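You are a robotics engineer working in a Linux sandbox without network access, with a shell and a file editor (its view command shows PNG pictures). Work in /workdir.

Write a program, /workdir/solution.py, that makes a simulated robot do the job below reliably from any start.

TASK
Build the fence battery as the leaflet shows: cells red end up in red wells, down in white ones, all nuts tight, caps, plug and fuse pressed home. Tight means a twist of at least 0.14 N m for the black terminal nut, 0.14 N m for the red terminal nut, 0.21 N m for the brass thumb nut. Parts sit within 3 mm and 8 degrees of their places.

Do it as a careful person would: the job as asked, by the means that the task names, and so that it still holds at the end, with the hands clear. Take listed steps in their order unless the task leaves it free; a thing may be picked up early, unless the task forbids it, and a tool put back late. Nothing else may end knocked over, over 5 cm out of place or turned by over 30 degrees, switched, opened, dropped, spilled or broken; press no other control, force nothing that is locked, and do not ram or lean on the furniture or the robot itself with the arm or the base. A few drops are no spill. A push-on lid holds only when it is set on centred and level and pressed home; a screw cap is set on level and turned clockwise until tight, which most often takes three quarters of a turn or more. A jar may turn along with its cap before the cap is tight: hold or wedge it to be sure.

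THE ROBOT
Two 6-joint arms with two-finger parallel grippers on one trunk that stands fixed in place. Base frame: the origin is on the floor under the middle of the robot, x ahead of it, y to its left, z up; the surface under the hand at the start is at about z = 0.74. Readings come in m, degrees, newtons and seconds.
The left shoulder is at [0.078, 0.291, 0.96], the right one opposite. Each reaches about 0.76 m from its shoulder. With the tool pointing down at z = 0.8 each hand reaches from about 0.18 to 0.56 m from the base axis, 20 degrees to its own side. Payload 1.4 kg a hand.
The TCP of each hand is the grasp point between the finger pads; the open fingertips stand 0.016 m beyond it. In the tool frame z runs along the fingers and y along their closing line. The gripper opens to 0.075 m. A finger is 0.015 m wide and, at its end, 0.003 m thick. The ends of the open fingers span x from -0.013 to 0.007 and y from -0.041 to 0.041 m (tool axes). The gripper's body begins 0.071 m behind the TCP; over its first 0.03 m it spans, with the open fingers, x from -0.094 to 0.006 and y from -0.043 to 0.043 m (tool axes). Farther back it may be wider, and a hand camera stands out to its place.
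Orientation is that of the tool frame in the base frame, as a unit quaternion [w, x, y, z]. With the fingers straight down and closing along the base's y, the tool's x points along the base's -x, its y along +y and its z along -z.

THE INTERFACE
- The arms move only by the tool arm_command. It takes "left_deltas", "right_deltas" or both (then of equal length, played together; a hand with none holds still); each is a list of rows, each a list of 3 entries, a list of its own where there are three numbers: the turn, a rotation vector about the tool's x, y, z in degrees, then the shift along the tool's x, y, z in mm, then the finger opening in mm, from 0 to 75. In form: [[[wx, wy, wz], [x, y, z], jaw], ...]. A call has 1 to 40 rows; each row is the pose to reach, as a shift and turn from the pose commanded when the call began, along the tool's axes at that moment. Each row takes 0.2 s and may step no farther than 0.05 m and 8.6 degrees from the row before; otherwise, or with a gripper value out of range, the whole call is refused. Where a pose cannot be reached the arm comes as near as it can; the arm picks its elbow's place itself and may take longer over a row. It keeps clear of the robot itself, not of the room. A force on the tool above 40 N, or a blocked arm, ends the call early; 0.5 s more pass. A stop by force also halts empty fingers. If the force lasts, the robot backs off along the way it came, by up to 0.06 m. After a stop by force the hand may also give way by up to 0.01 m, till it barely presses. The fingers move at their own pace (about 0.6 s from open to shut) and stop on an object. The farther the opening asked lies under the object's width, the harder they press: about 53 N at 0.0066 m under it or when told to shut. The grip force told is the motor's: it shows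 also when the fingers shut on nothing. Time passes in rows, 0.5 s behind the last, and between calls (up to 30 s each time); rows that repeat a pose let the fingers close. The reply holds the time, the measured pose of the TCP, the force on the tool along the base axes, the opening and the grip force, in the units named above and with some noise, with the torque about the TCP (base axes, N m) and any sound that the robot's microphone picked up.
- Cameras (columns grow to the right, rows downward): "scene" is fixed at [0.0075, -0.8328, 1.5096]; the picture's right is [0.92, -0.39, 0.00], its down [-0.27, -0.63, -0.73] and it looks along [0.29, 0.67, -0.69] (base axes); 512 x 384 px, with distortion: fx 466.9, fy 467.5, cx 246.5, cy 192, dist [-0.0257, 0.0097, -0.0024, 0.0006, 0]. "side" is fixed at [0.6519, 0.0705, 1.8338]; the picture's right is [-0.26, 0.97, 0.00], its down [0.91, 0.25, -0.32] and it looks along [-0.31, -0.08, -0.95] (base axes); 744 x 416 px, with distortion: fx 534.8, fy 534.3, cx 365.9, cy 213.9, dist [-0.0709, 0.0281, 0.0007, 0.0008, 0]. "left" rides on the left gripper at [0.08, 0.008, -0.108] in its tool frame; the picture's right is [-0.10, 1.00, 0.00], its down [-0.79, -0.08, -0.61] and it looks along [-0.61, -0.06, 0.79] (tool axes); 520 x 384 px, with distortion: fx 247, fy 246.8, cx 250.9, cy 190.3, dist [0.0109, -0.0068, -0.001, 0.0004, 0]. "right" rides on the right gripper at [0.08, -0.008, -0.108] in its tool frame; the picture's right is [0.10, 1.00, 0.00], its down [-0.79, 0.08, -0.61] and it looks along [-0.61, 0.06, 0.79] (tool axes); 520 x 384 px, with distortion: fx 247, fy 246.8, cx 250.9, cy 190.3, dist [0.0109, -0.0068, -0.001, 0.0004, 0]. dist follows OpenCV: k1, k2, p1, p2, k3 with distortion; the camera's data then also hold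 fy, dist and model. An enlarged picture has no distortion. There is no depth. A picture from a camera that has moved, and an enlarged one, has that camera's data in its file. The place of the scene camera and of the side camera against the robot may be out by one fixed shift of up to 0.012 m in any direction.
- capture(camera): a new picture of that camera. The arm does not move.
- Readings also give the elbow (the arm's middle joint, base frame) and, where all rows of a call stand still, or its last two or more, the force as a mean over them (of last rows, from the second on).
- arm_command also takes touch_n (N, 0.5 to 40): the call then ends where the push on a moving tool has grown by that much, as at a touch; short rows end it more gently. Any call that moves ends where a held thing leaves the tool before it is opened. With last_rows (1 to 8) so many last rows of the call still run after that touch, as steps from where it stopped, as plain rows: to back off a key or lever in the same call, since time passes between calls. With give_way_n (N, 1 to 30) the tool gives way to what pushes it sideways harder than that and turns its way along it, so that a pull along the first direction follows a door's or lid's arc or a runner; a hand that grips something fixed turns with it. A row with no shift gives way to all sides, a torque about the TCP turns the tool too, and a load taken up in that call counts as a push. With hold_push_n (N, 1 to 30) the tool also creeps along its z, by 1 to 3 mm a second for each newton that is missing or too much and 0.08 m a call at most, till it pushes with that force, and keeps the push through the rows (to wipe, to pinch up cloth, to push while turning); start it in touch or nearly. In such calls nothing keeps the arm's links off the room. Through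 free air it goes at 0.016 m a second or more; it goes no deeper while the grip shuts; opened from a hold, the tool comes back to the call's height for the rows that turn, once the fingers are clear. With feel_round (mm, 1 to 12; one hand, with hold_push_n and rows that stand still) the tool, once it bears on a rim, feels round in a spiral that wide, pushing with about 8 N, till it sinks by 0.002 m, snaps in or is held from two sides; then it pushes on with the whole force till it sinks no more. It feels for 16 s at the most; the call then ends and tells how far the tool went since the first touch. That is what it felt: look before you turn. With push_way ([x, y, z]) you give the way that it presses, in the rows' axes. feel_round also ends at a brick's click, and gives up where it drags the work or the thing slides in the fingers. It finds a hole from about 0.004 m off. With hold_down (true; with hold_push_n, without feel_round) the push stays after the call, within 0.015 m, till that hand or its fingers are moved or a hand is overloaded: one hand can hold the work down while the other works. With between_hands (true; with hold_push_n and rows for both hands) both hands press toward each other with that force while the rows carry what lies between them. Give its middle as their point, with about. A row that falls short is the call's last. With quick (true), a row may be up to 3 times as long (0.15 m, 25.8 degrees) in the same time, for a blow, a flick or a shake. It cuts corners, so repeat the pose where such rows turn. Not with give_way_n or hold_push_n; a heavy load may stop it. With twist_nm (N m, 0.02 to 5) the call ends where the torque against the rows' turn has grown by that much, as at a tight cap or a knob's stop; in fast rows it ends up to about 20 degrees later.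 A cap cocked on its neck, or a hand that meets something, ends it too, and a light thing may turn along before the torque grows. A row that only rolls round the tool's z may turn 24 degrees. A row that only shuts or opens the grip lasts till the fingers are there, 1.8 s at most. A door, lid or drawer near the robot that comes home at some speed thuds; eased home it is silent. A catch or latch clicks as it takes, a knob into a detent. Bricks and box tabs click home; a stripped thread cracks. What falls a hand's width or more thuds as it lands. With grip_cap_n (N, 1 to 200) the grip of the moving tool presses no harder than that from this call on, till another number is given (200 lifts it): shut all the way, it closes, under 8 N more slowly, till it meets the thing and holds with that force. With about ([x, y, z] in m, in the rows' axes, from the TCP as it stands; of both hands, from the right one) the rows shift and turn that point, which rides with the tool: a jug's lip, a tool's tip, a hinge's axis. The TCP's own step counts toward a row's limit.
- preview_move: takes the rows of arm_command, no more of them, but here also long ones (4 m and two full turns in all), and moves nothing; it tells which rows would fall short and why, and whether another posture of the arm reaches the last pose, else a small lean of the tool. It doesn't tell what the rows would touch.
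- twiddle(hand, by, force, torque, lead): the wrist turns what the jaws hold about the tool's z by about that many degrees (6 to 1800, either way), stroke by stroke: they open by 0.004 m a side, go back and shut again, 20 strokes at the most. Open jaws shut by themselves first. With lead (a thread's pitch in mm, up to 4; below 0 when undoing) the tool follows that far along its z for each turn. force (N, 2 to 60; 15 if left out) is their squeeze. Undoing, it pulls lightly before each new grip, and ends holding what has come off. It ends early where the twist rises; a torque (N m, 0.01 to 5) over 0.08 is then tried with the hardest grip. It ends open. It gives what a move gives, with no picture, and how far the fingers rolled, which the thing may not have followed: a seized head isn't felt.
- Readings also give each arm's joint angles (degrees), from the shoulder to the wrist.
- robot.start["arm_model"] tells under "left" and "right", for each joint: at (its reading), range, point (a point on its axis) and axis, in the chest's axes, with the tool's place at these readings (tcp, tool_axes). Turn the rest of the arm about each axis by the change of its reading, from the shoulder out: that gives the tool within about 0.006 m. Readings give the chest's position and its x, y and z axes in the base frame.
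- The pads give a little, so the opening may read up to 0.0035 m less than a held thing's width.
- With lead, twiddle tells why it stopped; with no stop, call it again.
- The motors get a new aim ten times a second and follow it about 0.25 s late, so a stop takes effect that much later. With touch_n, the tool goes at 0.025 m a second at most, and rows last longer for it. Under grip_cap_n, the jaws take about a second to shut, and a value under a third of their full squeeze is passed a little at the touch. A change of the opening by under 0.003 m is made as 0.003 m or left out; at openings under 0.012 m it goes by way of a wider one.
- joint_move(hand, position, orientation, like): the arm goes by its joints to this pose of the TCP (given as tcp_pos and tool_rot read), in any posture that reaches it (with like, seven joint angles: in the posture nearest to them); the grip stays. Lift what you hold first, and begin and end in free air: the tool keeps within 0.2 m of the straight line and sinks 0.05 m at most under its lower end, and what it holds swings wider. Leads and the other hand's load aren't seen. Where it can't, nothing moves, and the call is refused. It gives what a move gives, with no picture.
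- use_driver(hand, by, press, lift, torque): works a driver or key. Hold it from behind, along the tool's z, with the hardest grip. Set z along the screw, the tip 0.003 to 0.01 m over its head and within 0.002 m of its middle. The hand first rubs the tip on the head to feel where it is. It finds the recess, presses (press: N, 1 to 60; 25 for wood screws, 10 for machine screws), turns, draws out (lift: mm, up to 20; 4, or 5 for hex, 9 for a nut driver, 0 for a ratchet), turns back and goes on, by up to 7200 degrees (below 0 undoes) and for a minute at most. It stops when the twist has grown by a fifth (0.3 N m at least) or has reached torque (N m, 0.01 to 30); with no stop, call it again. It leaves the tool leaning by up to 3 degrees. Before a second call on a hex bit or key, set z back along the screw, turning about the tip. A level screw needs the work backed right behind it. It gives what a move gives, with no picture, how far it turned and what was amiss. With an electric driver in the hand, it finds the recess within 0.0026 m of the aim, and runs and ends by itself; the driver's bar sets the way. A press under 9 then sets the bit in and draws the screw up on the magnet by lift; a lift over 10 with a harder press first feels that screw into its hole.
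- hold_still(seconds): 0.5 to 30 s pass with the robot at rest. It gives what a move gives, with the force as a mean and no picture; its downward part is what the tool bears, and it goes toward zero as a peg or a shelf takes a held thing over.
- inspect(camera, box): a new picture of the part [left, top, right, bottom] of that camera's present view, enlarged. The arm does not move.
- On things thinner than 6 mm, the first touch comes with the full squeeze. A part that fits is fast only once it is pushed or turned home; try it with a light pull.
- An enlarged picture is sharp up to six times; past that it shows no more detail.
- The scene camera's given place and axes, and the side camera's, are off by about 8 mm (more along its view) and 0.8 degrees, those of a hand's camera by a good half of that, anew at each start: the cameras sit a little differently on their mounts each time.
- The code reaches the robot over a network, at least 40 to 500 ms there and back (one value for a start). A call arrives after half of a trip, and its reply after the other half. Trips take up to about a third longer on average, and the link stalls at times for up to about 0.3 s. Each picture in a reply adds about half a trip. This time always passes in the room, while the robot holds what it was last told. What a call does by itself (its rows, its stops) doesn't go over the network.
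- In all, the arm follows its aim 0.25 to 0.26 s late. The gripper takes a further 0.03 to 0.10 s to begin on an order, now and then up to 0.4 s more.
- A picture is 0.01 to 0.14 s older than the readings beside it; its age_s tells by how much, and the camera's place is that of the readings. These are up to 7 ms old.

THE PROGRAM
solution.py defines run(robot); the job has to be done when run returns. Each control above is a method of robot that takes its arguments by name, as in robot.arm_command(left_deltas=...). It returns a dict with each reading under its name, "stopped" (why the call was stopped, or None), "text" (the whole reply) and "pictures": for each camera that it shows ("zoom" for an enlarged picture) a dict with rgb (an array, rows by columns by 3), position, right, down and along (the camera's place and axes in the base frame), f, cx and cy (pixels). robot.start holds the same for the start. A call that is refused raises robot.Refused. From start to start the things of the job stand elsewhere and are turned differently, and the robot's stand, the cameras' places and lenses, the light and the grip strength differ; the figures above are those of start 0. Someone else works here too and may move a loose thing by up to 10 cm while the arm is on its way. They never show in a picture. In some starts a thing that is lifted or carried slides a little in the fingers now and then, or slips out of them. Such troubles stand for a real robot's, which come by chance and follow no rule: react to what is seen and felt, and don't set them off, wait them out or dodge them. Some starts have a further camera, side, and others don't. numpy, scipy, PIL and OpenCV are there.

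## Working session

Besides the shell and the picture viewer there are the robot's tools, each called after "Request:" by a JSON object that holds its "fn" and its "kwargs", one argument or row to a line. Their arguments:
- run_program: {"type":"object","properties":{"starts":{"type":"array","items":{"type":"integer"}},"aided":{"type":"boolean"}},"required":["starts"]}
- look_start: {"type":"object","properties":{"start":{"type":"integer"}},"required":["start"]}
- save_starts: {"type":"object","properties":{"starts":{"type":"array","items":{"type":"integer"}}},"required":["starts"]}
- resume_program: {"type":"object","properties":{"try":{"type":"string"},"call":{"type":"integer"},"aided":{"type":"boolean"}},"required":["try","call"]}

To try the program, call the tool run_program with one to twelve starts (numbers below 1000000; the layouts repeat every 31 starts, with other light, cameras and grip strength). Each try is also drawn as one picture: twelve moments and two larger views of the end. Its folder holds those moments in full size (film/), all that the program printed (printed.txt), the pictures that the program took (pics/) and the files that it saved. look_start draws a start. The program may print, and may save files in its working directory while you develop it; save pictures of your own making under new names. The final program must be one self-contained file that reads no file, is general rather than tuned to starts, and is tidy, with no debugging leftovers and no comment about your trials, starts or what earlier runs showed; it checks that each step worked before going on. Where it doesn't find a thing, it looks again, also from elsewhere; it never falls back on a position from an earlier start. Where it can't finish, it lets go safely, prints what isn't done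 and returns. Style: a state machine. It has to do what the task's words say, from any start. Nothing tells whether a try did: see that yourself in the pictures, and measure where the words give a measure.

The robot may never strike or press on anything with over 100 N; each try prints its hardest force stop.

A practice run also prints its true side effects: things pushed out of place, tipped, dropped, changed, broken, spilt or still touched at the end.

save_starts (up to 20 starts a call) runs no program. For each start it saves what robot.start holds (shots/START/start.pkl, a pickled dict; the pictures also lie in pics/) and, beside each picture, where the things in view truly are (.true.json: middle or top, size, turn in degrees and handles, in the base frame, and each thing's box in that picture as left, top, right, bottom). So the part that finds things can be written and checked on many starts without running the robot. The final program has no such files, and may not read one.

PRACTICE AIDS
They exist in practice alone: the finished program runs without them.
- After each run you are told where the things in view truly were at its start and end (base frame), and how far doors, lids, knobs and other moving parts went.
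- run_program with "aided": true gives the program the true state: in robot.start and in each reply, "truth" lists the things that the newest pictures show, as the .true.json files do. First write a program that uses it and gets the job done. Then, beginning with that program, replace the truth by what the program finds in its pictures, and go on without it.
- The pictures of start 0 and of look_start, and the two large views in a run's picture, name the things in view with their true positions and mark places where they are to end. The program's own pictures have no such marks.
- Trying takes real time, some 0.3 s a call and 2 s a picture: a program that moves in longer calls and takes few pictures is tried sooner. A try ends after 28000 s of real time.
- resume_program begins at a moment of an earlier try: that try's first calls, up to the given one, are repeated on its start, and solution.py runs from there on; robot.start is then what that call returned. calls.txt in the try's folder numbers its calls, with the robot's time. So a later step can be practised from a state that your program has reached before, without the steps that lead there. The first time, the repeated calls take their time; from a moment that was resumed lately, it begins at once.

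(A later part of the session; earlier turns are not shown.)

```bash
cd /workdir && cat src/a_geom.py src/b_models.py
```

```text
import cv2
import numpy as np
from numpy.linalg import inv, norm
from scipy.spatial import ConvexHull
from scipy.spatial.transform import Rotation

MM = 1e-3
DEG = np.pi / 180
UP = np.array([0., 0., 1.])
CROSS = np.array([np.cross(np.eye(3), axis).ravel() for axis in np.eye(3)])
DOWNWARD = np.diag([-1., 1., -1.])
TABLE_Z = 0.740
TRAY_Z = 0.749


class Trouble(Exception):
    """A step did not work."""


# ---------------------------------------------------------------- rigid motions

def skew(v):
    v = np.asarray(v, float)
    return (v @ CROSS).reshape(v.shape + (3,))


def turn(v):
    """Rotation matrices of rotation vectors."""
    k = skew(v)
    angle = np.sqrt((k * k).sum((-1, -2), keepdims=True) / 2) + 1e-12
    return np.eye(3) + np.sin(angle) / angle * k + (1 - np.cos(angle)) / angle ** 2 * k @ k


def about(axis, angle):
    """Rotation matrices about x, y or z (0, 1 or 2)."""
    return turn(np.multiply.outer(angle, np.eye(3)[axis]))


def rotvec(rot):
    return Rotation.from_matrix(rot).as_rotvec()


def frame(pos=(0, 0, 0), rot=np.eye(3)):
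    m = np.zeros(np.broadcast_shapes(np.shape(pos)[:-1], rot.shape[:-2]) + (4, 4))
    m[..., :3, :3], m[..., :3, 3], m[..., 3, 3] = rot, pos, 1
    return m


def level(pos, yaw=0.):
    return frame(pos, about(2, yaw))


def apply(m, points):
    """Points given in the frame m, or in each of several frames, in outer coordinates."""
    return np.asarray(points) @ m[..., :3, :3].swapaxes(-1, -2) + (m[:3, 3] if m.ndim == 2 else m[..., None, :3, 3])


def screw(x):
    return frame(x[:3], turn(x[3:]))


def gap(a, b):
    """Shift and turn from frame a to frame b, along the outer axes."""
    return np.concatenate([b[..., :3, 3] - a[..., :3, 3], rotvec(b[..., :3, :3] @ a[..., :3, :3].swapaxes(-1, -2))], -1)


def moved(m, x):
    """Frame m shifted (and, with six numbers, turned about its origin) along the outer axes."""
    x = np.asarray(x, float)
    return frame(m[..., :3, 3] + x[..., :3], turn(x[..., 3:]) @ m[..., :3, :3] if x.shape[-1] > 3 else m[..., :3, :3])


def raised(m, height):
    return moved(m, np.multiply.outer(height, UP))


def yaw_of(m):
    return np.arctan2(m[..., 1, 0], m[..., 0, 0])


def lean_of(m):
    return np.arccos(np.clip(m[2, 2], -1, 1))


def wrap(angle, period=2 * np.pi):
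    return (angle + period / 2) % period - period / 2


def unit(v):
    return v / (norm(v, axis=-1, keepdims=True) + 1e-12)


def pointing(yaw, tilt):
    """Tool axes: fingers down, tilted ahead along the heading yaw, closing line level."""
    return about(2, yaw) @ about(1, -tilt) @ DOWNWARD


# ---------------------------------------------------------------- solids and ray casting

COLOURS = dict(
    yellow=(225, 195, 50), red=(200, 50, 45), white=(230, 230, 225), black=(55, 52, 52),
    steel=(160, 155, 155), blue=(55, 105, 180), brass=(175, 135, 45), copper=(190, 105, 50),
    green=(40, 170, 75), orange=(240, 125, 35), wood=(215, 165, 105), table=(105, 135, 105),
    glass=(165, 180, 185), finger=(45, 45, 47))


class Prism:
    """An upright cylinder (size: radius), cone (top: upper radius) or box (size: two half widths), in mm.

    edges names the outlines that show in pictures: top, bottom, sides, hole."""

    def __init__(self, size, z0, z1, colour, at=(0, 0), hole=0, edges='ts', top=None):
        self.size, self.hole, self.at = (np.array(v, float) * MM for v in (size, hole, at))
        self.round = self.size.ndim == 0
        self.z0, self.z1, self.colour, self.edges = z0 * MM, z1 * MM, colour, edges
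        self.top = self.size if top is None else np.array(top * MM)
        self.taper = 0. if top is None else (top - size) / (z1 - z0)

    @staticmethod
    def _between(start, way, low, high):
        way = np.where(np.abs(way) < 1e-9, 1e-9, way)
        a, b = (low - start) / way, (high - start) / way
        return np.minimum(a, b), np.maximum(a, b)

    def _walls(self, eye, rays, size, taper=0.):
        q = eye[:2] - self.at
        if size.ndim:
            a, b = self._between(q, rays[:, :2], -size, size)
            return a.max(1), b.min(1)
        radius, growth = size + taper * (eye[2] - self.z0), taper * rays[:, 2]
        a, b = (rays[:, :2] ** 2).sum(1) - growth ** 2 + 1e-12, rays[:, :2] @ q - radius * growth
        disc = b * b - a * (q @ q - radius ** 2)
        root = np.sqrt(np.maximum(disc, 0))
        enter = np.where((a < 0) & (growth < 0), -np.inf, (-b - root) / a)
        return np.where(disc > 0, enter, np.inf), np.where((a < 0) & (growth > 0), np.inf, (root - b) / a)

    def hit(self, eye, rays):
        """Where the rays enter and leave, and how bright the face is that they meet."""
        a, b = self._walls(eye, rays, self.size, self.taper)
        za, zb = self._between(eye[2], rays[:, 2], self.z0, self.z1)
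        enter, shade = np.maximum(a, za), np.where(za > a, 1., .75)
        if self.hole.any():
            h0, h1 = self._walls(eye, rays, self.hole)
            inside = (h0 <= enter) & (enter < h1)
            enter, shade = np.where(inside, h1, enter), np.where(inside, .45, shade)
        return enter, np.minimum(b, zb), shade

    def _loop(self, size, z, step):
        if not size.ndim:
            a = np.linspace(0, 2 * np.pi, max(12, int(2 * np.pi * size / step)), endpoint=False)
            ring = self.at + size * np.c_[np.cos(a), np.sin(a)]
            return [(np.c_[ring, np.full(len(a), z)], np.c_[-np.sin(a), np.cos(a), 0 * a])]
        c = self.at + size * np.array([[1, 1], [-1, 1], [-1, -1], [1, -1], [1, 1]])
        return [segment([*p, z], [*q, z], step) for p, q in zip(c, c[1:])]

    def outline(self, eye, step):
        parts = []
        for key, size, z in (('t', self.top, self.z1), ('b', self.size, self.z0), ('h', self.hole, self.z1)):
            if key in self.edges:
                parts += self._loop(size, z, step)
        if 's' in self.edges:
            q, radius, ways = eye[:2] - self.at, self.size + self.taper * (eye[2] - self.z0), []
            if not self.round:
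                ways = np.array([[1, 1], [-1, 1], [-1, -1], [1, -1]])
            elif norm(q) > 1.1 * abs(radius):
                a = np.arctan2(q[1], q[0]) + np.array([1, -1]) * np.arccos(radius / norm(q))
                ways = np.c_[np.cos(a), np.sin(a)]
            parts += [segment([*self.at + self.size * w, self.z0], [*self.at + self.top * w, self.z1], step) for w in ways]
        return parts

    def corners(self):
        a = np.arange(16) * np.pi / 8
        ways = np.c_[np.cos(a), np.sin(a)] if self.round else np.array([[1, 1], [-1, 1], [-1, -1], [1, -1]])
        return np.vstack([np.c_[self.at + size * ways, np.full(len(ways), z)] for size, z in ((self.size, self.z0), (self.top, self.z1))])


class Hull:
    """The convex solid round some corners (mm), with the lines of it that show in pictures."""

    def __init__(self, corners, colour, lines=()):
        self.points = np.array(corners) * MM
        self.planes = np.unique(ConvexHull(self.points).equations.round(7), axis=0)
        self.colour, self.lines = colour, np.array(lines, float) * MM

    def hit(self, eye, rays):
        slope = rays @ self.planes[:, :3].T
        slope = np.where(np.abs(slope) < 1e-9, 1e-9, slope)
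        t = -(self.planes[:, :3] @ eye + self.planes[:, 3]) / slope
        return np.where(slope < 0, t, -np.inf).max(1), np.where(slope > 0, t, np.inf).min(1), np.ones(len(rays))

    def outline(self, eye, step):
        return [segment(a, b, step) for a, b in self.lines]

    def corners(self):
        return self.points


def segment(a, b, step):
    a, b = np.array(a), np.array(b)
    n = max(1, int(norm(b - a) / step))
    return a + np.outer((np.arange(n) + .5) / n, b - a), np.tile(unit(b - a), (n, 1))


class Shape:
    """Solids that make up one rigid thing."""

    def __init__(self, *solids):
        self.solids = solids
        self.pieces = [solid.corners() for solid in solids]
        self.corners = np.vstack(self.pieces)
        self.middle = (self.corners.min(0) + self.corners.max(0)) / 2
        self.radius = norm(self.corners - self.middle, axis=1).max()


def cast(scene, eye, rays):
    """Distance and plain colour of what the rays meet first in a list of (pose, shape)."""
    depth, colour = np.full(len(rays), np.inf), np.full((len(rays), 3), 110.)
    for pose, shape in scene:
        start, ways = apply(inv(pose), eye), rays @ pose[:3, :3]
        ahead = shape.middle - start
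        near = np.flatnonzero((ways @ ahead) ** 2 > ahead @ ahead - shape.radius ** 2)
        for solid in shape.solids if len(near) else ():
            enter, leave, shade = solid.hit(start, ways[near])
            first = (enter < leave) & (enter > 0) & (enter < depth[near])
            depth[near[first]] = enter[first]
            colour[near[first]] = np.outer(shade[first], COLOURS[solid.colour])
    return depth, colour


class Relief:
    """The height of a scene at each spot, with the things made wider by each of several margins."""

    MARGINS = np.array([0, 1.5, 3, 5, 8, 12]) * MM
    CORNER, CELLS = np.array([-.1, -.8]), (1600, 1000)

    def __init__(self, scene):
        self.maps = np.full((len(self.MARGINS),) + self.CELLS, TABLE_Z, np.float32)
        pieces = [apply(pose, piece) for pose, shape in scene for piece in shape.pieces]
        for piece in sorted((p for p in pieces if p[:, 2].max() > TABLE_Z + MM), key=lambda p: p[:, 2].max()):
            outline = cv2.convexHull(np.int32((piece[:, :2] - self.CORNER) / MM * 16))
            for heights, margin in zip(self.maps, self.MARGINS):
                cv2.fillConvexPoly(heights, outline, float(piece[:, 2].max()), shift=4)
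                if margin:
                    cv2.polylines(heights, [outline], True, float(piece[:, 2].max()), int(2 * margin / MM), shift=4)

    def heights(self, points):
        cell = np.clip(np.rint((points[..., :2] - self.CORNER) / MM).astype(int), 0, np.array(self.CELLS[::-1]) - 1)
        return self.maps[:, cell[..., 1], cell[..., 0]]

    def room(self, points):
        """For each set of points the widest margin that they all keep; below zero if one lies inside a thing."""
        kept = (self.heights(points) < points[..., 2]).all(-1).sum(0)
        return np.r_[-MM, self.MARGINS][kept]


# ---------------------------------------------------------------- the things (mm)

WELLS = [((x, y), colour) for x in (50, 2) for y, colour in ((76, 'red'), (28, 'white'), (-28, 'red'), (-76, 'white'))]
POSTS = [(26, 52), (26, -52)]
TERMINALS = dict(black=(-62, 98.2), red=(-62, -98.2))
SOCKET, FUSE_SLOT = (-62, -34.1), (-62, 34.1)

HOLDER = Shape(
    Prism((85, 135), 0, 5, 'steel', edges='t'), Prism((52, 105), 5, 13.2, 'black', (26, 0), edges='t'),
    Prism((21.9, 124.5), 5, 48.2, 'yellow', (-62, 0)), Prism(12.5, 48, 62.2, 'steel', SOCKET, hole=8.1, edges='th'),
    Prism((5.9, 15.4), 48.8, 63, 'black', FUSE_SLOT, edges='tsb'),
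    *(Prism(20.9, 13.2, 34, colour, at, hole=16.1, edges='tsh') for at, colour in WELLS),
    *(Prism((5.9, 5.9), 13.2, 91, 'black', at) for at in POSTS), *(Prism(4, 91, 130.3, 'steel', at) for at in POSTS),
    *(solid for colour, at in TERMINALS.items() for solid in (
        Prism(15.9, 48, 51.1, colour, at, edges='t'), Prism(9, 51, 54, 'brass', at, edges='t'),
        Prism(2.9, 54, 67.5, 'brass', at, edges=''))))
TABLE = (np.eye(4), Shape(Prism((3000, 3000), 700, TABLE_Z / MM, 'table', edges='')))
STAND = Shape(Prism((105, 400), 700, 925, 'black', (20, 0), edges=''))
LEAFLET = Shape(*(Prism((100, 225), 0, z, 'white', (x + 100, -30), edges='') for x, z in ((150, 60), (170, 130), (195, 200), (220, 300))))


def tray(half_width, *fittings):
    return Shape(Prism((166, half_width), 0, 9, 'wood', edges='t'), *fittings)


ROW = (93, 31, -31, -93)
LEFT_TRAY = tray(136.5, *(Prism(21.3, 9, 22.5, 'wood', (x, y), hole=17.5, edges='tsh') for x in (55.5, 120.2) for y in ROW),
                 Prism(12.9, 9, 22.3, 'wood', (-30, -93), hole=8.7, edges='tsh'), Prism((6, 16), 9, 22.3, 'wood', (-30, -31), edges=''),
                 *(Prism(2.2, 9, 14, 'wood', (-30, y), edges='') for y in ROW[:2]))
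RIGHT_TRAY = tray(135, *(Prism((41, 3.5), 9, 17, 'wood', (115, y), edges='') for y in (75, -75)),
                  *(Prism(4, 9, 18, 'wood', (19.5, y), edges='') for y in (60, -60)),
                  *(Prism(3, 9, 15, 'wood', (-62, y), edges='') for y in ROW))


class Kind:
    """A kind of part, standing as it is fitted, with its foot at the origin.

    widths: its width between the fingers, for a round grip one number, else one for each quarter turn of the hand.
    holds: the heights above its foot to which the fingertips may come down, the best first.
    sides: how many ways round it fits; 0 for any."""

    def __init__(self, name, shape, widths, holds, sides=0):
        self.name, self.shape, self.widths, self.holds, self.sides = name, shape, widths, np.array(holds) * MM, sides
        self.height = shape.corners[:, 2].max()
        self.skin = np.vstack([shape.corners] + [p for solid in shape.solids for p, _ in solid.outline(UP, 6 * MM)])


def cell(name, low, high, split, disc):
    return Kind(name, Shape(Prism(15.9, 0.6, split, low, edges='sb'), Prism(15.9, split, 69.6, high, edges='tsb'),
                            Prism(disc, 0, 70, 'white', edges='t')), 32, (50, 55, 59))


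def terminal_nut(colour):
    return Kind(colour + ' terminal nut', Shape(Prism(13.4, 0, 16, colour, edges='sb'), Prism(13.4, 16, 20, colour, top=12.5),
                                                Prism(9, 20, 21, colour, edges='', top=3)), 27, (3.5, 7.5))


SHEET = [(x * a, y * b, z) for a, b in ((37.1, 28), (34.5, 34.5), (28, 37.1)) for x in (1, -1) for y in (1, -1) for z in (0, 2)]
SHEET_EDGES = [[(x * 37.1, y, 2) if flip else (y, x * 37.1, 2) for y in (-25, 25)] for x in (1, -1) for flip in (0, 1)]

CELL_UP = cell('cell, red end up', 'blue', 'red', 59, 6.5)
CELL_DOWN = cell('cell, red end down', 'red', 'blue', 11, 13.6)
PLATE = Kind('link plate', Shape(Hull(SHEET, 'copper', SHEET_EDGES), Prism(13.05, 2, 16, 'black', hole=(6.25, 6.25), edges='tsbh')),
             26, (4.5, 7.5), 4)
THUMB_NUT = Kind('brass thumb nut', Shape(Prism(13.9, 0, 13.8, 'brass', hole=4.6, edges='tsbh')), 28, (2.5, 6.5))
GUARD = Kind('guard', Shape(Prism((44, 100), 0, 4, 'glass', edges='t'), Prism((26, 7.3), 4, 24, 'black', edges='tsb'),
                            *(Prism(4.9, 0, 4.1, 'wood', (0, y), edges='t') for y in (52, -52))), (14.6, 52), (8,), 2)
CAP = Kind('white cap', Shape(Prism(9, 0, 14.5, 'white', hole=0, edges='sb'), Prism(9, 14.5, 18, 'white', top=6)), 18, (2.5, 6.5))
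BLACK_NUT, RED_NUT = terminal_nut('black'), terminal_nut('red')
FUSE = Kind('fuse', Shape(Prism((4.1, 14), 11, 31, 'orange', edges='tsb'), Prism((1, 9), 0, 11, 'steel', edges='')), (28, 8.2), (14,), 2)
PLUG = Kind('plug', Shape(Prism(7.7, 0, 12, 'brass', edges='sb'), Prism(11.95, 12, 24, 'black', edges='tsb'),
                          Prism(10.6, 24, 32.7, 'green', top=6.9)), 24, (14,))


class Part:
    """One loose part: where it is known to be, or how it sits in a hand."""

    def __init__(self, kind, pose=None):
        self.kind, self.pose, self.in_hand, self.fitted = kind, pose, None, False


def fingers(opening, rim=0.):
    """The two fingers as their camera sees them, in the tool's frame; rim makes them that much thicker."""
    solids = []
    for side in (1, -1):
        def section(near, far, z_near, z_far, inner, outer, far_inner, far_outer):
            return [(x, side * (opening / 2 + y), z) for x, z, ys in
                    ((near + rim, z_near, (inner - rim, outer + rim)), (far - rim, z_far, (far_inner - rim, far_outer + rim))) for y in ys]
        tip = section(7, -5, 13 + 2 * rim, 13 + 2 * rim, -.4, 2.8, -.4, 2.8)
        knee = section(7, -28.3, -13, -13, .8, 7.5, .8, 7.5)
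        root = section(7, -49, -58, -36, 3.3, 26.2, 1.8, 7.5)
        solids += [Hull(tip + knee, 'finger', [(tip[1], knee[1]), (tip[2], knee[2]), (tip[0], tip[1])]),
                   Hull(knee + root, 'finger', [(knee[1], root[1]), (knee[2], root[2])])]
    return solids


def gripper_shadow(opening):
    """A shape that covers all that the gripper hides from its camera."""
    roots = [Prism((52, 26), -200, -52, 'finger', (-42, side * (opening / 2 + 24)), edges='') for side in (1, -1)]
    return Shape(*fingers(opening, 1.2), *roots, Prism((55, 50), -200, -62, 'finger', (-45, 0), edges=''))


def hand_points(opening):
    """Points on the skin of the gripper, its motor and its camera, in the tool's frame."""
    points = []
    for z in (16, 12, 7, 2, -4, -10, -16, -23, -30, -37, -44, -51, -57, -64):
        far = np.interp(-z, [-16, 36, 48, 57], [-5, -51, -70, -94])
        thick = np.interp(-z, [-16, 13, 57], [3, 7.5, 26])
        for x in np.linspace(far, 7, int((7 - far) / 7) + 2):
            outer = min(thick, 3 + .75 * (x - far) + max(0, -z - 30) * .6)
            across = np.linspace(0, outer, int(outer / 7) + 2) if x in (far, 7) else (0, outer)
            points += [(x, side * (opening / 2 + y), z) for y in across for side in (1, -1)]
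    points += [(x, y, -63 if abs(y) < opening / 2 else -68) for x in np.linspace(-94, 8, 15) for y in np.linspace(-44, 44, 13)]
    points += [(x, y, -90) for x in (-94, 8) for y in np.linspace(-44, 44, 13)]
    points += [(x, y, z) for x, z in ((68, -112), (80, -100), (92, -100), (106, -112), (106, -128)) for y in np.linspace(-23, 23, 7)]
    points += [(x, y, -116) for x in np.arange(-10, 70, 7) for y in (-10, 0, 10)]
    points += [(-44 + r * np.cos(a), r * np.sin(a), z) for r, z in ((32, -130), (42, -170), (55, -210)) for a in np.arange(20) * np.pi / 10]
    return np.array(points) * MM
```

```bash
cd /workdir && cat src/c_vision.py src/d_arm.py src/e_find.py
```

```text
# ---------------------------------------------------------------- pictures

class View:
    """A picture without distortion and the pose of the camera that took it."""

    def __init__(self, picture):
        self.rgb, self.f = picture['rgb'], picture['f']
        self.centre = np.array([picture['cx'], picture['cy']])
        if 'dist' in picture:
            lens = np.array([[self.f, 0, picture['cx']], [0, picture['fy'], picture['cy']], [0, 0, 1]])
            plain = np.array([[self.f, 0, picture['cx']], [0, self.f, picture['cy']], [0, 0, 1]])
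            self.rgb = cv2.undistort(self.rgb, lens, np.array(picture['dist'], float), None, plain)
        axes = np.c_[picture['right'], picture['down'], picture['along']]
        self.read = frame(picture['position'], Rotation.from_matrix(axes).as_matrix())
        self.pose = self.read
        self.smooth = cv2.GaussianBlur(self.rgb.astype(np.float32), (0, 0), .8)
        self.riders = []

    def pixels(self, points):
        q = apply(inv(self.pose), points)
        return self.centre + self.f * q[..., :2] / np.maximum(q[..., 2:], MM)

    def rays(self, uv):
        uv = np.reshape(uv, (-1, 2))
        return unit(np.c_[(uv - self.centre) / self.f, np.ones(len(uv))] @ self.pose[:3, :3].T)

    def ground(self, uv, z):
        """The points at height z that these pixels show."""
        rays, eye = self.rays(uv), self.pose[:3, 3]
        return eye + rays * ((z - eye[2]) / np.minimum(rays[:, 2:], -.05))

    def colours(self, uv):
        uv = uv.astype(np.float32)
        return cv2.remap(self.smooth, uv[..., 0], uv[..., 1], cv2.INTER_LINEAR, borderMode=cv2.BORDER_REPLICATE)

    def inside(self, uv, rim=3):
        return (uv > rim).all(-1) & (uv < np.array(self.rgb.shape[1::-1]) - 1 - rim).all(-1)

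    def carried(self):
        """The shapes that ride with the camera: the fingers and what they hold."""
        return [(self.pose @ pose, shape) for pose, shape in self.riders]


class Edges:
    """Points on the outline of a thing that a view should show, with the colour step across each."""

    def __init__(self, view, pose, shape, others, step):
        eye = view.pose[:3, 3]
        parts = [(*part, np.full(len(part[0]), k)) for k, solid in enumerate(shape.solids)
                 for part in solid.outline(apply(inv(pose), eye), step)]
        points, along, owner = (np.concatenate(x) for x in zip(*parts))
        world = apply(pose, points)
        uv = view.pixels(world)
        keep = view.inside(uv) & ((world - eye) @ view.pose[:3, 2] > .02)
        points, along, owner, world, uv = (x[keep] for x in (points, along, owner, world, uv))
        normal = unit(view.pixels(apply(pose, points + along * 1e-4)) - uv)[:, ::-1] * [-1, 1]
        probes = np.vstack([uv + normal * side for side in (.3, -.3, 2.5, -2.5)])
        depth, colour = cast([(pose, shape)] + others + view.carried(), eye, view.rays(probes))
        depth, colour = depth.reshape(4, -1), colour.reshape(4, -1, 3)
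        far, change = norm(world - eye, axis=1), colour[0] - colour[1]
        keep = ((depth[:2].max(0) > far - 1.5 * MM) & (depth[:2].min(0) > far - 4 * MM)
                & (norm(change, axis=1) > 45) & (np.abs(colour[:2] - colour[2:]).sum((0, 2)) < 1))
        self.view, self.pose = view, pose
        self.points, self.owner, self.uv, self.normal, self.change = (
            x[keep] for x in (points, owner, uv, normal, unit(change)))

    def __len__(self):
        return len(self.points)

    def _step(self, a, b):
        return ((a - b) / ((a + b).mean(2, keepdims=True) + 60) * self.change[:, None]).sum(2)

    def peaks(self, reach):
        """Offsets across the outline at which the picture has such a step, and how clear each is."""
        offsets = np.arange(-reach - 2, reach + 2.1, .5)
        line = self.view.colours(self.uv[:, None] + self.normal[:, None] * offsets[:, None])
        step = np.maximum(self._step(line[:, 4:], line[:, :-4]), 0)
        a, m, b = step[:, :-2], step[:, 1:-1], step[:, 2:]
        peak = (m > a) & (m >= b) & (m > .025)
        place = offsets[3:-3] + peak * .25 * (a - b) / np.minimum(a + b - 2 * m, -1e-6)
        return place, peak * np.minimum(m / .15, 1) * np.minimum(m / (m.max(1, keepdims=True) + 1e-6) + .3, 1)

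    def slopes(self):
        """Pixels across the outline for each unit of shift and turn of the thing."""
        return np.stack([((self.view.pixels(apply(self.pose @ screw(x), self.points)) - self.uv) * self.normal).sum(1)
                         for x in np.eye(6) * 1e-5], 1) / 1e-5

    def best_shift(self, reach, stride):
        """The shift in the picture at which the outline fits best, and how well (0 to 1)."""
        if len(self) < 8:
            return np.zeros(2), 0.
        steps = np.arange(-int(reach / stride), int(reach / stride) + 1) * stride
        shifts = np.stack(np.meshgrid(steps, steps), -1).reshape(-1, 2)
        at, across = self.uv[:, None] + shifts, self.normal[:, None] * max(stride, 1.5)
        step = self._step(self.view.colours(at + across), self.view.colours(at - across))
        score = np.clip(step / .2, -.4, 1).mean(0)
        return shifts[score.argmax()], score.max()


class Fit:
    """The pose near a guess at which a thing's outline meets the edges in one or more views.

    spread holds the expected error of the guess along and about the thing's own axes."""

    def __init__(self, views, guess, shape, others, spread, reaches=(10, 5, 3), step=3 * MM):
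        self.pose, self.score, self.info, self.count = guess, 0., np.zeros((6, 6)), 0
        prior, drift = np.diag(1 / np.asarray(spread, float) ** 2), np.zeros(6)
        for reach in reaches:
            self.edges = [e for e in (Edges(v, self.pose, shape, others, step) for v in views) if len(e)]
            self.count = sum(map(len, self.edges))
            if self.count < 8:
                self.score = 0.
                return
            place, weight = (np.concatenate(x) for x in zip(*(e.peaks(reach) for e in self.edges)))
            slopes, x = np.concatenate([e.slopes() for e in self.edges]), np.zeros(6)
            for blur in np.geomspace(reach * .6, max(.6, reach * .15), 8):
                w = weight * np.exp(-.5 * ((place - (slopes @ x)[:, None]) / blur) ** 2)
                total = w.sum(1)
                self.found = total / (total + .15)
                weighted = slopes.T * self.found / (blur ** 2 + .3)
                self.info = weighted @ slopes
                x = np.linalg.solve(self.info + prior, weighted @ ((w * place).sum(1) / (total + 1e-9)) - prior @ drift)
            self.pose = self.pose @ screw(x)
            drift = gap(np.eye(4), inv(guess) @ self.pose)
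            self.score = float(self.found.mean())


# ---------------------------------------------------------------- one arm

JOINTS = [0, 1, 3, 4, 5, 6]
DEAD_BAND = np.array([.3, 1.2, 1., .75, .6, .65]) * DEG
SHAKE = np.array([.3, 1.2, -1.2, .8, .5, .65]) * DEG
CAMERA_SIZE = np.array([520, 384])


class Chain:
    """The kinematics of an arm as its motors tell them."""

    SQUARE = np.array([0, 0, 90, 90, 90, 0]) * DEG
    LEAST_BEND = 16 * DEG

    def __init__(self, start, side):
        model, chest = start['arm_model'][side], np.array(start['chest position'])
        self.zero = np.array(model['at'])[JOINTS] * DEG
        self.low, self.high = (np.array(model['range'])[JOINTS] * DEG).T
        self.points, self.axes = np.array(model['point'])[JOINTS] + chest, unit(np.array(model['axis'])[JOINTS])
        self.tool = frame(model['tcp'] + chest, Rotation.from_matrix(np.transpose(model['tool_axes'])).as_matrix())
        tool, points, axes = self.forward(self.SQUARE)
        wrist = np.r_[points[5, :2], points[4, 2]]
        self.wrist_in_tool, self.wrist_length = apply(inv(tool), wrist), norm(wrist - points[3])
        self.shoulder, self.upper, self.fore = points[1] - points[0], norm(points[2] - points[1]), points[3] - points[2]
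        self.signs = np.sign(axes[np.arange(6), [2, 1, 1, 1, 0, 2]])

    def forward(self, q):
        """The tool's pose, and the joints' points and axes."""
        turns = turn(self.axes * (q - self.zero)[..., None])
        rot, pos, points, axes = np.eye(3), np.zeros(q.shape[:-1] + (3,)), [], []
        for i in range(6):
            points.append(rot @ self.points[i] + pos)
            rot = rot @ turns[..., i, :, :]
            axes.append(rot @ self.axes[i])
            pos = points[i] - rot @ self.points[i]
        return frame(pos, rot) @ self.tool, np.stack(points, -2), np.stack(axes, -2)

    def jacobian(self, q):
        pose, points, axes = self.forward(q)
        return pose, np.vstack([np.cross(axes, pose[:3, 3] - points).T, axes.T])

    def inverse(self, goal):
        """Joint angles for tool poses, and how much more the elbow is bent than it has to be."""
        wrist = goal[..., :3, 3] + goal[..., :3, :3] @ self.wrist_in_tool - self.points[0]
        heading = np.arctan2(wrist[..., 1], wrist[..., 0])
        rot = about(2, -heading) @ goal[..., :3, :3] @ DOWNWARD
        pitch, side = np.arctan2(-rot[..., 0, 2], rot[..., 2, 2]), -np.arcsin(np.clip(rot[..., 1, 2], -1, 1))
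        roll = np.arctan2(rot[..., 1, 0], rot[..., 1, 1])
        ahead = norm(wrist[..., :2], axis=-1) - self.wrist_length * np.sin(pitch) - self.shoulder[0]
        above = wrist[..., 2] + self.wrist_length * np.cos(pitch) - self.shoulder[2]
        fore = norm(self.fore)
        cosine = (ahead ** 2 + above ** 2 - self.upper ** 2 - fore ** 2) / (2 * self.upper * fore)
        bend = np.arccos(np.clip(cosine, -1, np.cos(self.LEAST_BEND)))
        lean = np.arctan2(ahead, above) - np.arctan2(fore * np.sin(bend), self.upper + fore * np.cos(bend))
        elbow = bend - np.arctan2(self.fore[0], self.fore[2])
        angles = np.stack([heading, lean, elbow, -pitch - lean - elbow, side, roll], -1)
        return self.SQUARE + self.signs * angles, np.arccos(np.clip(cosine, -1, 1)) - self.LEAST_BEND


class Calibration:
    """Where the hand's camera truly is at given motor angles, learnt from views of a known thing.

    The unknowns: the arm's base, the camera's mount, and for each joint an offset, its play and a ripple."""

    SPREAD = np.r_[30 * MM, 30 * MM, 10 * MM, .8 * DEG, .8 * DEG, 4 * DEG, [1.2 * MM] * 3, [.3 * DEG] * 3,
                   np.array([1, 1, 1, 3, 3, 3]) * DEG, [.04 * DEG] * 6, [.15 * DEG] * 12]
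    USUAL = np.r_[np.zeros(18), np.array([.17, .06, .01, .02, .095, .07]) * DEG, np.zeros(12)]
    NOISE = np.r_[[.4 * MM] * 3, [.07 * DEG] * 3]

    def __init__(self, chain, mount):
        self.chain, self.mount = chain, mount
        self.x, self.seen = self.USUAL.copy(), []

    def offsets(self, q, way):
        fixed, play, sine, cosine = self.x[12:].reshape(4, 6)
        return fixed - play * way + sine * np.sin(2 * q) + cosine * np.cos(2 * q)

    def base(self):
        foot = frame(self.chain.points[0])
        return foot @ screw(self.x[:6]) @ inv(foot)

    def true_mount(self):
        return self.mount @ screw(self.x[6:12])

    def camera(self, q, way):
        return self.base() @ self.chain.forward(q + self.offsets(q, way))[0] @ self.true_mount()

    def _slopes(self, q, way):
        base = self.base()
        tool, points, axes = self.chain.forward(q + self.offsets(q, way))
        pose, points, axes = base @ tool @ self.true_mount(), apply(base, points), axes @ base[:3, :3].T
        joints = np.vstack([np.cross(axes, pose[:3, 3] - points).T, axes.T])
        foot = np.eye(6)
        foot[:3, 3:] = -skew(pose[:3, 3] - points[0])
        terms = [joints * factor for factor in (1, -way, np.sin(2 * q), np.cos(2 * q))]
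        return pose, np.hstack([foot, np.kron(np.eye(2), pose[:3, :3]), *terms])

    def learn(self, q, way, pose, covariance):
        self.seen = self.seen[:14] + self.seen[14:][-45:]
        self.seen.append((q, way, pose, inv(covariance + np.diag(self.NOISE ** 2))))
        for _ in range(3 if len(self.seen) < 6 else 1):
            normal, pull = np.diag(self.SPREAD ** -2.), (self.USUAL - self.x) / self.SPREAD ** 2
            for q, way, pose, weight in self.seen:
                guess, slopes = self._slopes(q, way)
                miss = gap(guess, pose)
                trust = 1 / (1 + miss @ weight @ miss / 40) if len(self.seen) > 5 else 1
                normal += trust * slopes.T @ weight @ slopes
                pull += trust * slopes.T @ weight @ miss
            self.x = self.x + np.linalg.solve(normal, pull)


class Arm:
    """Moves one arm in true coordinates and takes pictures with its camera."""

    def __init__(self, robot, side):
        self.robot, self.side, self.sign = robot, side, 1 if side == 'left' else -1
        self.chain = Chain(robot.start, side)
        self.way, self.sag, self.jaw, self.load = np.zeros(6), np.zeros(6), 75., None
        self._note(robot.start)
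        self.aim, self.goal = self.q.copy(), self.q.copy()
        first = View(robot.start['pictures'][side])
        self.lens = first.f, first.centre
        self.given_mount = inv(self.chain.forward(self.q)[0]) @ first.read
        self.calibration = Calibration(self.chain, self.given_mount)

    # -- readings and kinematics

    def _note(self, reply):
        self.reply = reply
        q = np.array(reply[self.side + '_joint angles'])[JOINTS] * DEG
        pose, jac = self.chain.jacobian(q)
        miss = reply[self.side + '_tcp_pos'] - pose[:3, 3]
        self.q = q + jac[:3].T @ np.linalg.solve(jac[:3] @ jac[:3].T + .02 * np.eye(3), miss)
        self.opening = reply[self.side + '_opening'] / MM
        self.force = np.array(reply.get(self.side + '_mean force', reply[self.side + '_force']))

    @property
    def mount(self):
        return self.calibration.mount

    def tool_at(self, q, way=0.):
        return self.calibration.camera(q, way) @ inv(self.mount)

    def tool(self):
        return self.tool_at(self.q, self.way)

    def solve(self, goal):
        """Motor angles that put the true tool at the goals, and the angle to spare; below zero: out of reach."""
        cal, chain = self.calibration, self.chain
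        link, bend = chain.inverse(inv(cal.base()) @ goal @ self.mount @ inv(cal.true_mount()))
        q = link - cal.offsets(link - cal.offsets(link, 0.), 0.)
        low, high = chain.low + 4 * DEG, chain.high - 4 * DEG
        return np.clip(q, low, high), np.minimum(bend, np.minimum(q - low, high - q).min(-1))

    def bearing(self, point):
        way = point - apply(self.calibration.base(), self.chain.points[0])
        return np.arctan2(way[..., 1], way[..., 0])

    # -- motion

    def send(self, aims, jaw=None, **options):
        """Play a list of aims for the motors, one row each; True if they all ran."""
        self.jaw = self.jaw if jaw is None else float(np.clip(jaw, 0, 75))
        for i in range(0, len(aims), 40):
            chunk = np.array(aims[i:i + 40])
            steps = inv(self.chain.forward(self.aim)[0]) @ self.chain.forward(chunk)[0]
            rows = [[(rotvec(s[:3, :3]) / DEG).tolist(), (s[:3, 3] / MM).tolist(), self.jaw] for s in steps]
            self._note(self.robot.arm_command(**{self.side + '_deltas': rows}, **options))
            for change in np.diff(np.vstack([self.aim, chunk]), axis=0):
                self.way = np.clip(self.way + change / (DEAD_BAND + .1 * DEG), -1, 1)
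            self.aim = chunk[-1]
            if self.reply['stopped']:
                self.aim, self.goal = self.q.copy(), self.q.copy()
                return False
        return True

    def steps(self, start, waypoints, length=.036, angle=7 * DEG):
        """Motor angles along straight lines in joint space, in steps that a row may take."""
        path = []
        for q in waypoints:
            way = self.chain.jacobian((q + start) / 2)[1] @ (q - start)
            n = int(np.ceil(max(norm(way[:3]) / length, norm(way[3:]) / angle, np.abs(q - start).max() / (1.3 * angle), .1)))
            path += [start + (q - start) * k / n for k in range(1, n + 1)]
            start = q
        return path

    def line(self, start, goal, step=.01):
        """Motor angles along the straight way between two true poses."""
        way = gap(start, goal)
        n = int(np.ceil(max(norm(way[:3]) / step, norm(way[3:]) / (5 * DEG), .1)))
        return list(self.solve(moved(start, np.outer(np.arange(1, n + 1) / n, way)))[0])

    def follow(self, path, jaw=None, rest=1, **options):
        """Run along motor angles, leading each joint by its friction."""
        aims, last, lead = [], self.goal, np.clip((self.aim - self.sag - self.goal) / DEAD_BAND, -1, 1)
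        for q in path:
            lead = np.clip(lead + (q - last) / (.25 * DEG), -1, 1)
            aims.append(q + self.sag + .8 * lead * DEAD_BAND)
            last = q
        self.goal = last
        return self.send(self.steps(self.aim, aims, .048, 8.3 * DEG) + aims[-1:] * rest, jaw, **options)

    def shake(self, path, jaw=None, push=0., size=2.4, **options):
        """Run along motor angles with a tremble that takes the friction out of the joints and dies away at the end."""
        sizes = np.r_[np.full(len(path), size), np.linspace(size, .7, 7)[1:], 0, 0]
        path = np.array(path + path[-1:] * 8)
        push = np.outer(np.minimum(np.arange(1, len(path) + 1) / (len(path) - 8), 1), push * np.ones(6))
        aims = path + self.sag + push + np.outer(sizes * (-1) ** np.arange(len(path)), SHAKE)
        self.goal = path[-1]
        done = self.send(self.steps(self.aim, aims, .049, 8.5 * DEG), jaw, **options)
        self.way = self.way * 0
        return done

    def settle(self, goal, within=.8 * MM, tries=3, jaw=None, point=(0, 0, 0)):
        """Bring the tool in free air to a nearby pose, exactly; returns by how much the point misses its place."""
        q = self.solve(goal)[0]
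        for attempt in range(tries):
            self.shake(self.steps(self.goal, [q], .008, 2 * DEG), jaw)
            miss = norm(apply(self.tool(), point) - apply(goal, point))
            self.sag = np.clip(self.sag + (q - self.q) * (.6 if attempt else .8), -3 * DEG, 3 * DEG)
            if miss < within:
                break
        return miss

    def set_jaw(self, jaw, rows=3, **options):
        self.send([self.aim] * rows, jaw, **options)

    # -- pictures

    def pixels(self, camera, points):
        p = apply(inv(camera), points)
        return self.lens[1] + self.lens[0] * p[..., :2] / np.maximum(p[..., 2:], .02)

    def look(self, points=None, zoom=6.):
        """A picture, enlarged round the given true points if there are any."""
        low, high = np.zeros(2), CAMERA_SIZE
        if points is not None:
            uv = np.clip(self.pixels(self.calibration.camera(self.q, self.way), points), 0, CAMERA_SIZE)
            half = CAMERA_SIZE / 2 * np.clip((np.ptp(uv, axis=0) / CAMERA_SIZE).max(), 1 / zoom, 1)
            middle = np.clip((uv.min(0) + uv.max(0)) / 2, half, CAMERA_SIZE - half)
            low, high = middle - half, middle + half
        view = View(self.robot.inspect(camera=self.side, box=[round(v) for v in (*low, *high)])['pictures']['zoom'])
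        view.q, view.way = self.chain.inverse(view.read @ inv(self.given_mount))[0], self.way.copy()
        view.pose = self.calibration.camera(view.q, view.way)
        view.tool = view.pose @ inv(self.mount)
        view.riders = [(inv(self.mount), gripper_shadow(self.opening))]
        if self.load:
            view.riders.append((inv(self.mount) @ self.load.in_hand, self.load.kind.shape))
        return view

    def find_fingers(self):
        """Measure where the camera sits on the gripper; True if the fingers showed clearly."""
        mount = self.given_mount
        for jaw, reach, spread in ((60, 14, 6 * MM), (16, 10, 1.5 * MM), (60, 8, .7 * MM)):
            self.set_jaw(jaw, 4)
            shape = Shape(*fingers(self.opening))
            view = self.look(apply(self.tool(), shape.corners[shape.corners[:, 2] > -.02] * 1.2), 1.5 if reach > 12 else 4)
            view.pose, view.riders = mount, []
            shift = Edges(view, np.eye(4), shape, [], 2 * MM).best_shift(spread * 3 * view.f / .14, 2)[0]
            guess = frame(mount[:3, :3] @ np.r_[shift * .14 / view.f, 0])
            fit = Fit([view], guess, shape, [], [spread] * 3 + [.004] * 3, (reach, 6, 4, 3), MM)
            mount = inv(fit.pose) @ mount
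        self.calibration.mount = mount
        return fit.score > .6


# ---------------------------------------------------------------- finding things

def blobs(mask, least):
    """The pixel coordinates of each patch in a mask, the largest first."""
    count, labels, stats, _ = cv2.connectedComponentsWithStats(mask.astype(np.uint8))
    order = sorted(range(1, count), key=lambda k: -stats[k, cv2.CC_STAT_AREA])
    return [np.argwhere(labels == k)[:, ::-1].astype(float) for k in order if stats[k, cv2.CC_STAT_AREA] >= least]


def slide(view, pose, shift):
    """A pose moved on its own level so that it shows that many pixels away."""
    return moved(pose, view.ground(view.pixels(pose[:3, 3]) + shift, pose[2, 3])[0] - pose[:3, 3])


def spot_holder(view):
    """The holder as this view shows it, found by its yellow rail with no guess; None if it isn't there."""
    r, g, b = view.smooth.transpose(2, 0, 1)
    yellow = cv2.morphologyEx(((b < .5 * g) & (g > .66 * r) & (g < 1.1 * r) & (r > 60)).astype(np.uint8),
                              cv2.MORPH_CLOSE, np.ones((7, 7), np.uint8))
    found = []
    for patch in blobs(yellow, 300)[:3]:
        points = view.ground(patch, TABLE_Z + .035)
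        corners = cv2.boxPoints(cv2.minAreaRect(points[:, :2].astype(np.float32)))
        long_side = max(corners[1] - corners[0], corners[2] - corners[1], key=norm)
        yaw = wrap(np.arctan2(long_side[1], long_side[0]) - np.pi / 2, np.pi)
        tries = []
        for extra in np.array([-6, 0, 6]) * DEG:
            guess = level([*corners.mean(0), TABLE_Z], yaw + extra) @ frame([.068, 0, 0])
            shift, score = Edges(view, guess, HOLDER, [TABLE], 5 * MM).best_shift(36, 3)
            tries.append((score, slide(view, guess, shift)))
        for _, guess in sorted(tries, key=lambda t: -t[0])[:2]:
            found.append(Fit([view], guess, HOLDER, [], [.03] * 3 + [.08] * 3, (16, 10, 7, 5, 3)))
        if max(f.score for f in found) > .68:
            break
    best = max(found, key=lambda f: f.score, default=None)
    return best if best and best.score > .6 and best.count > 300 else None
```

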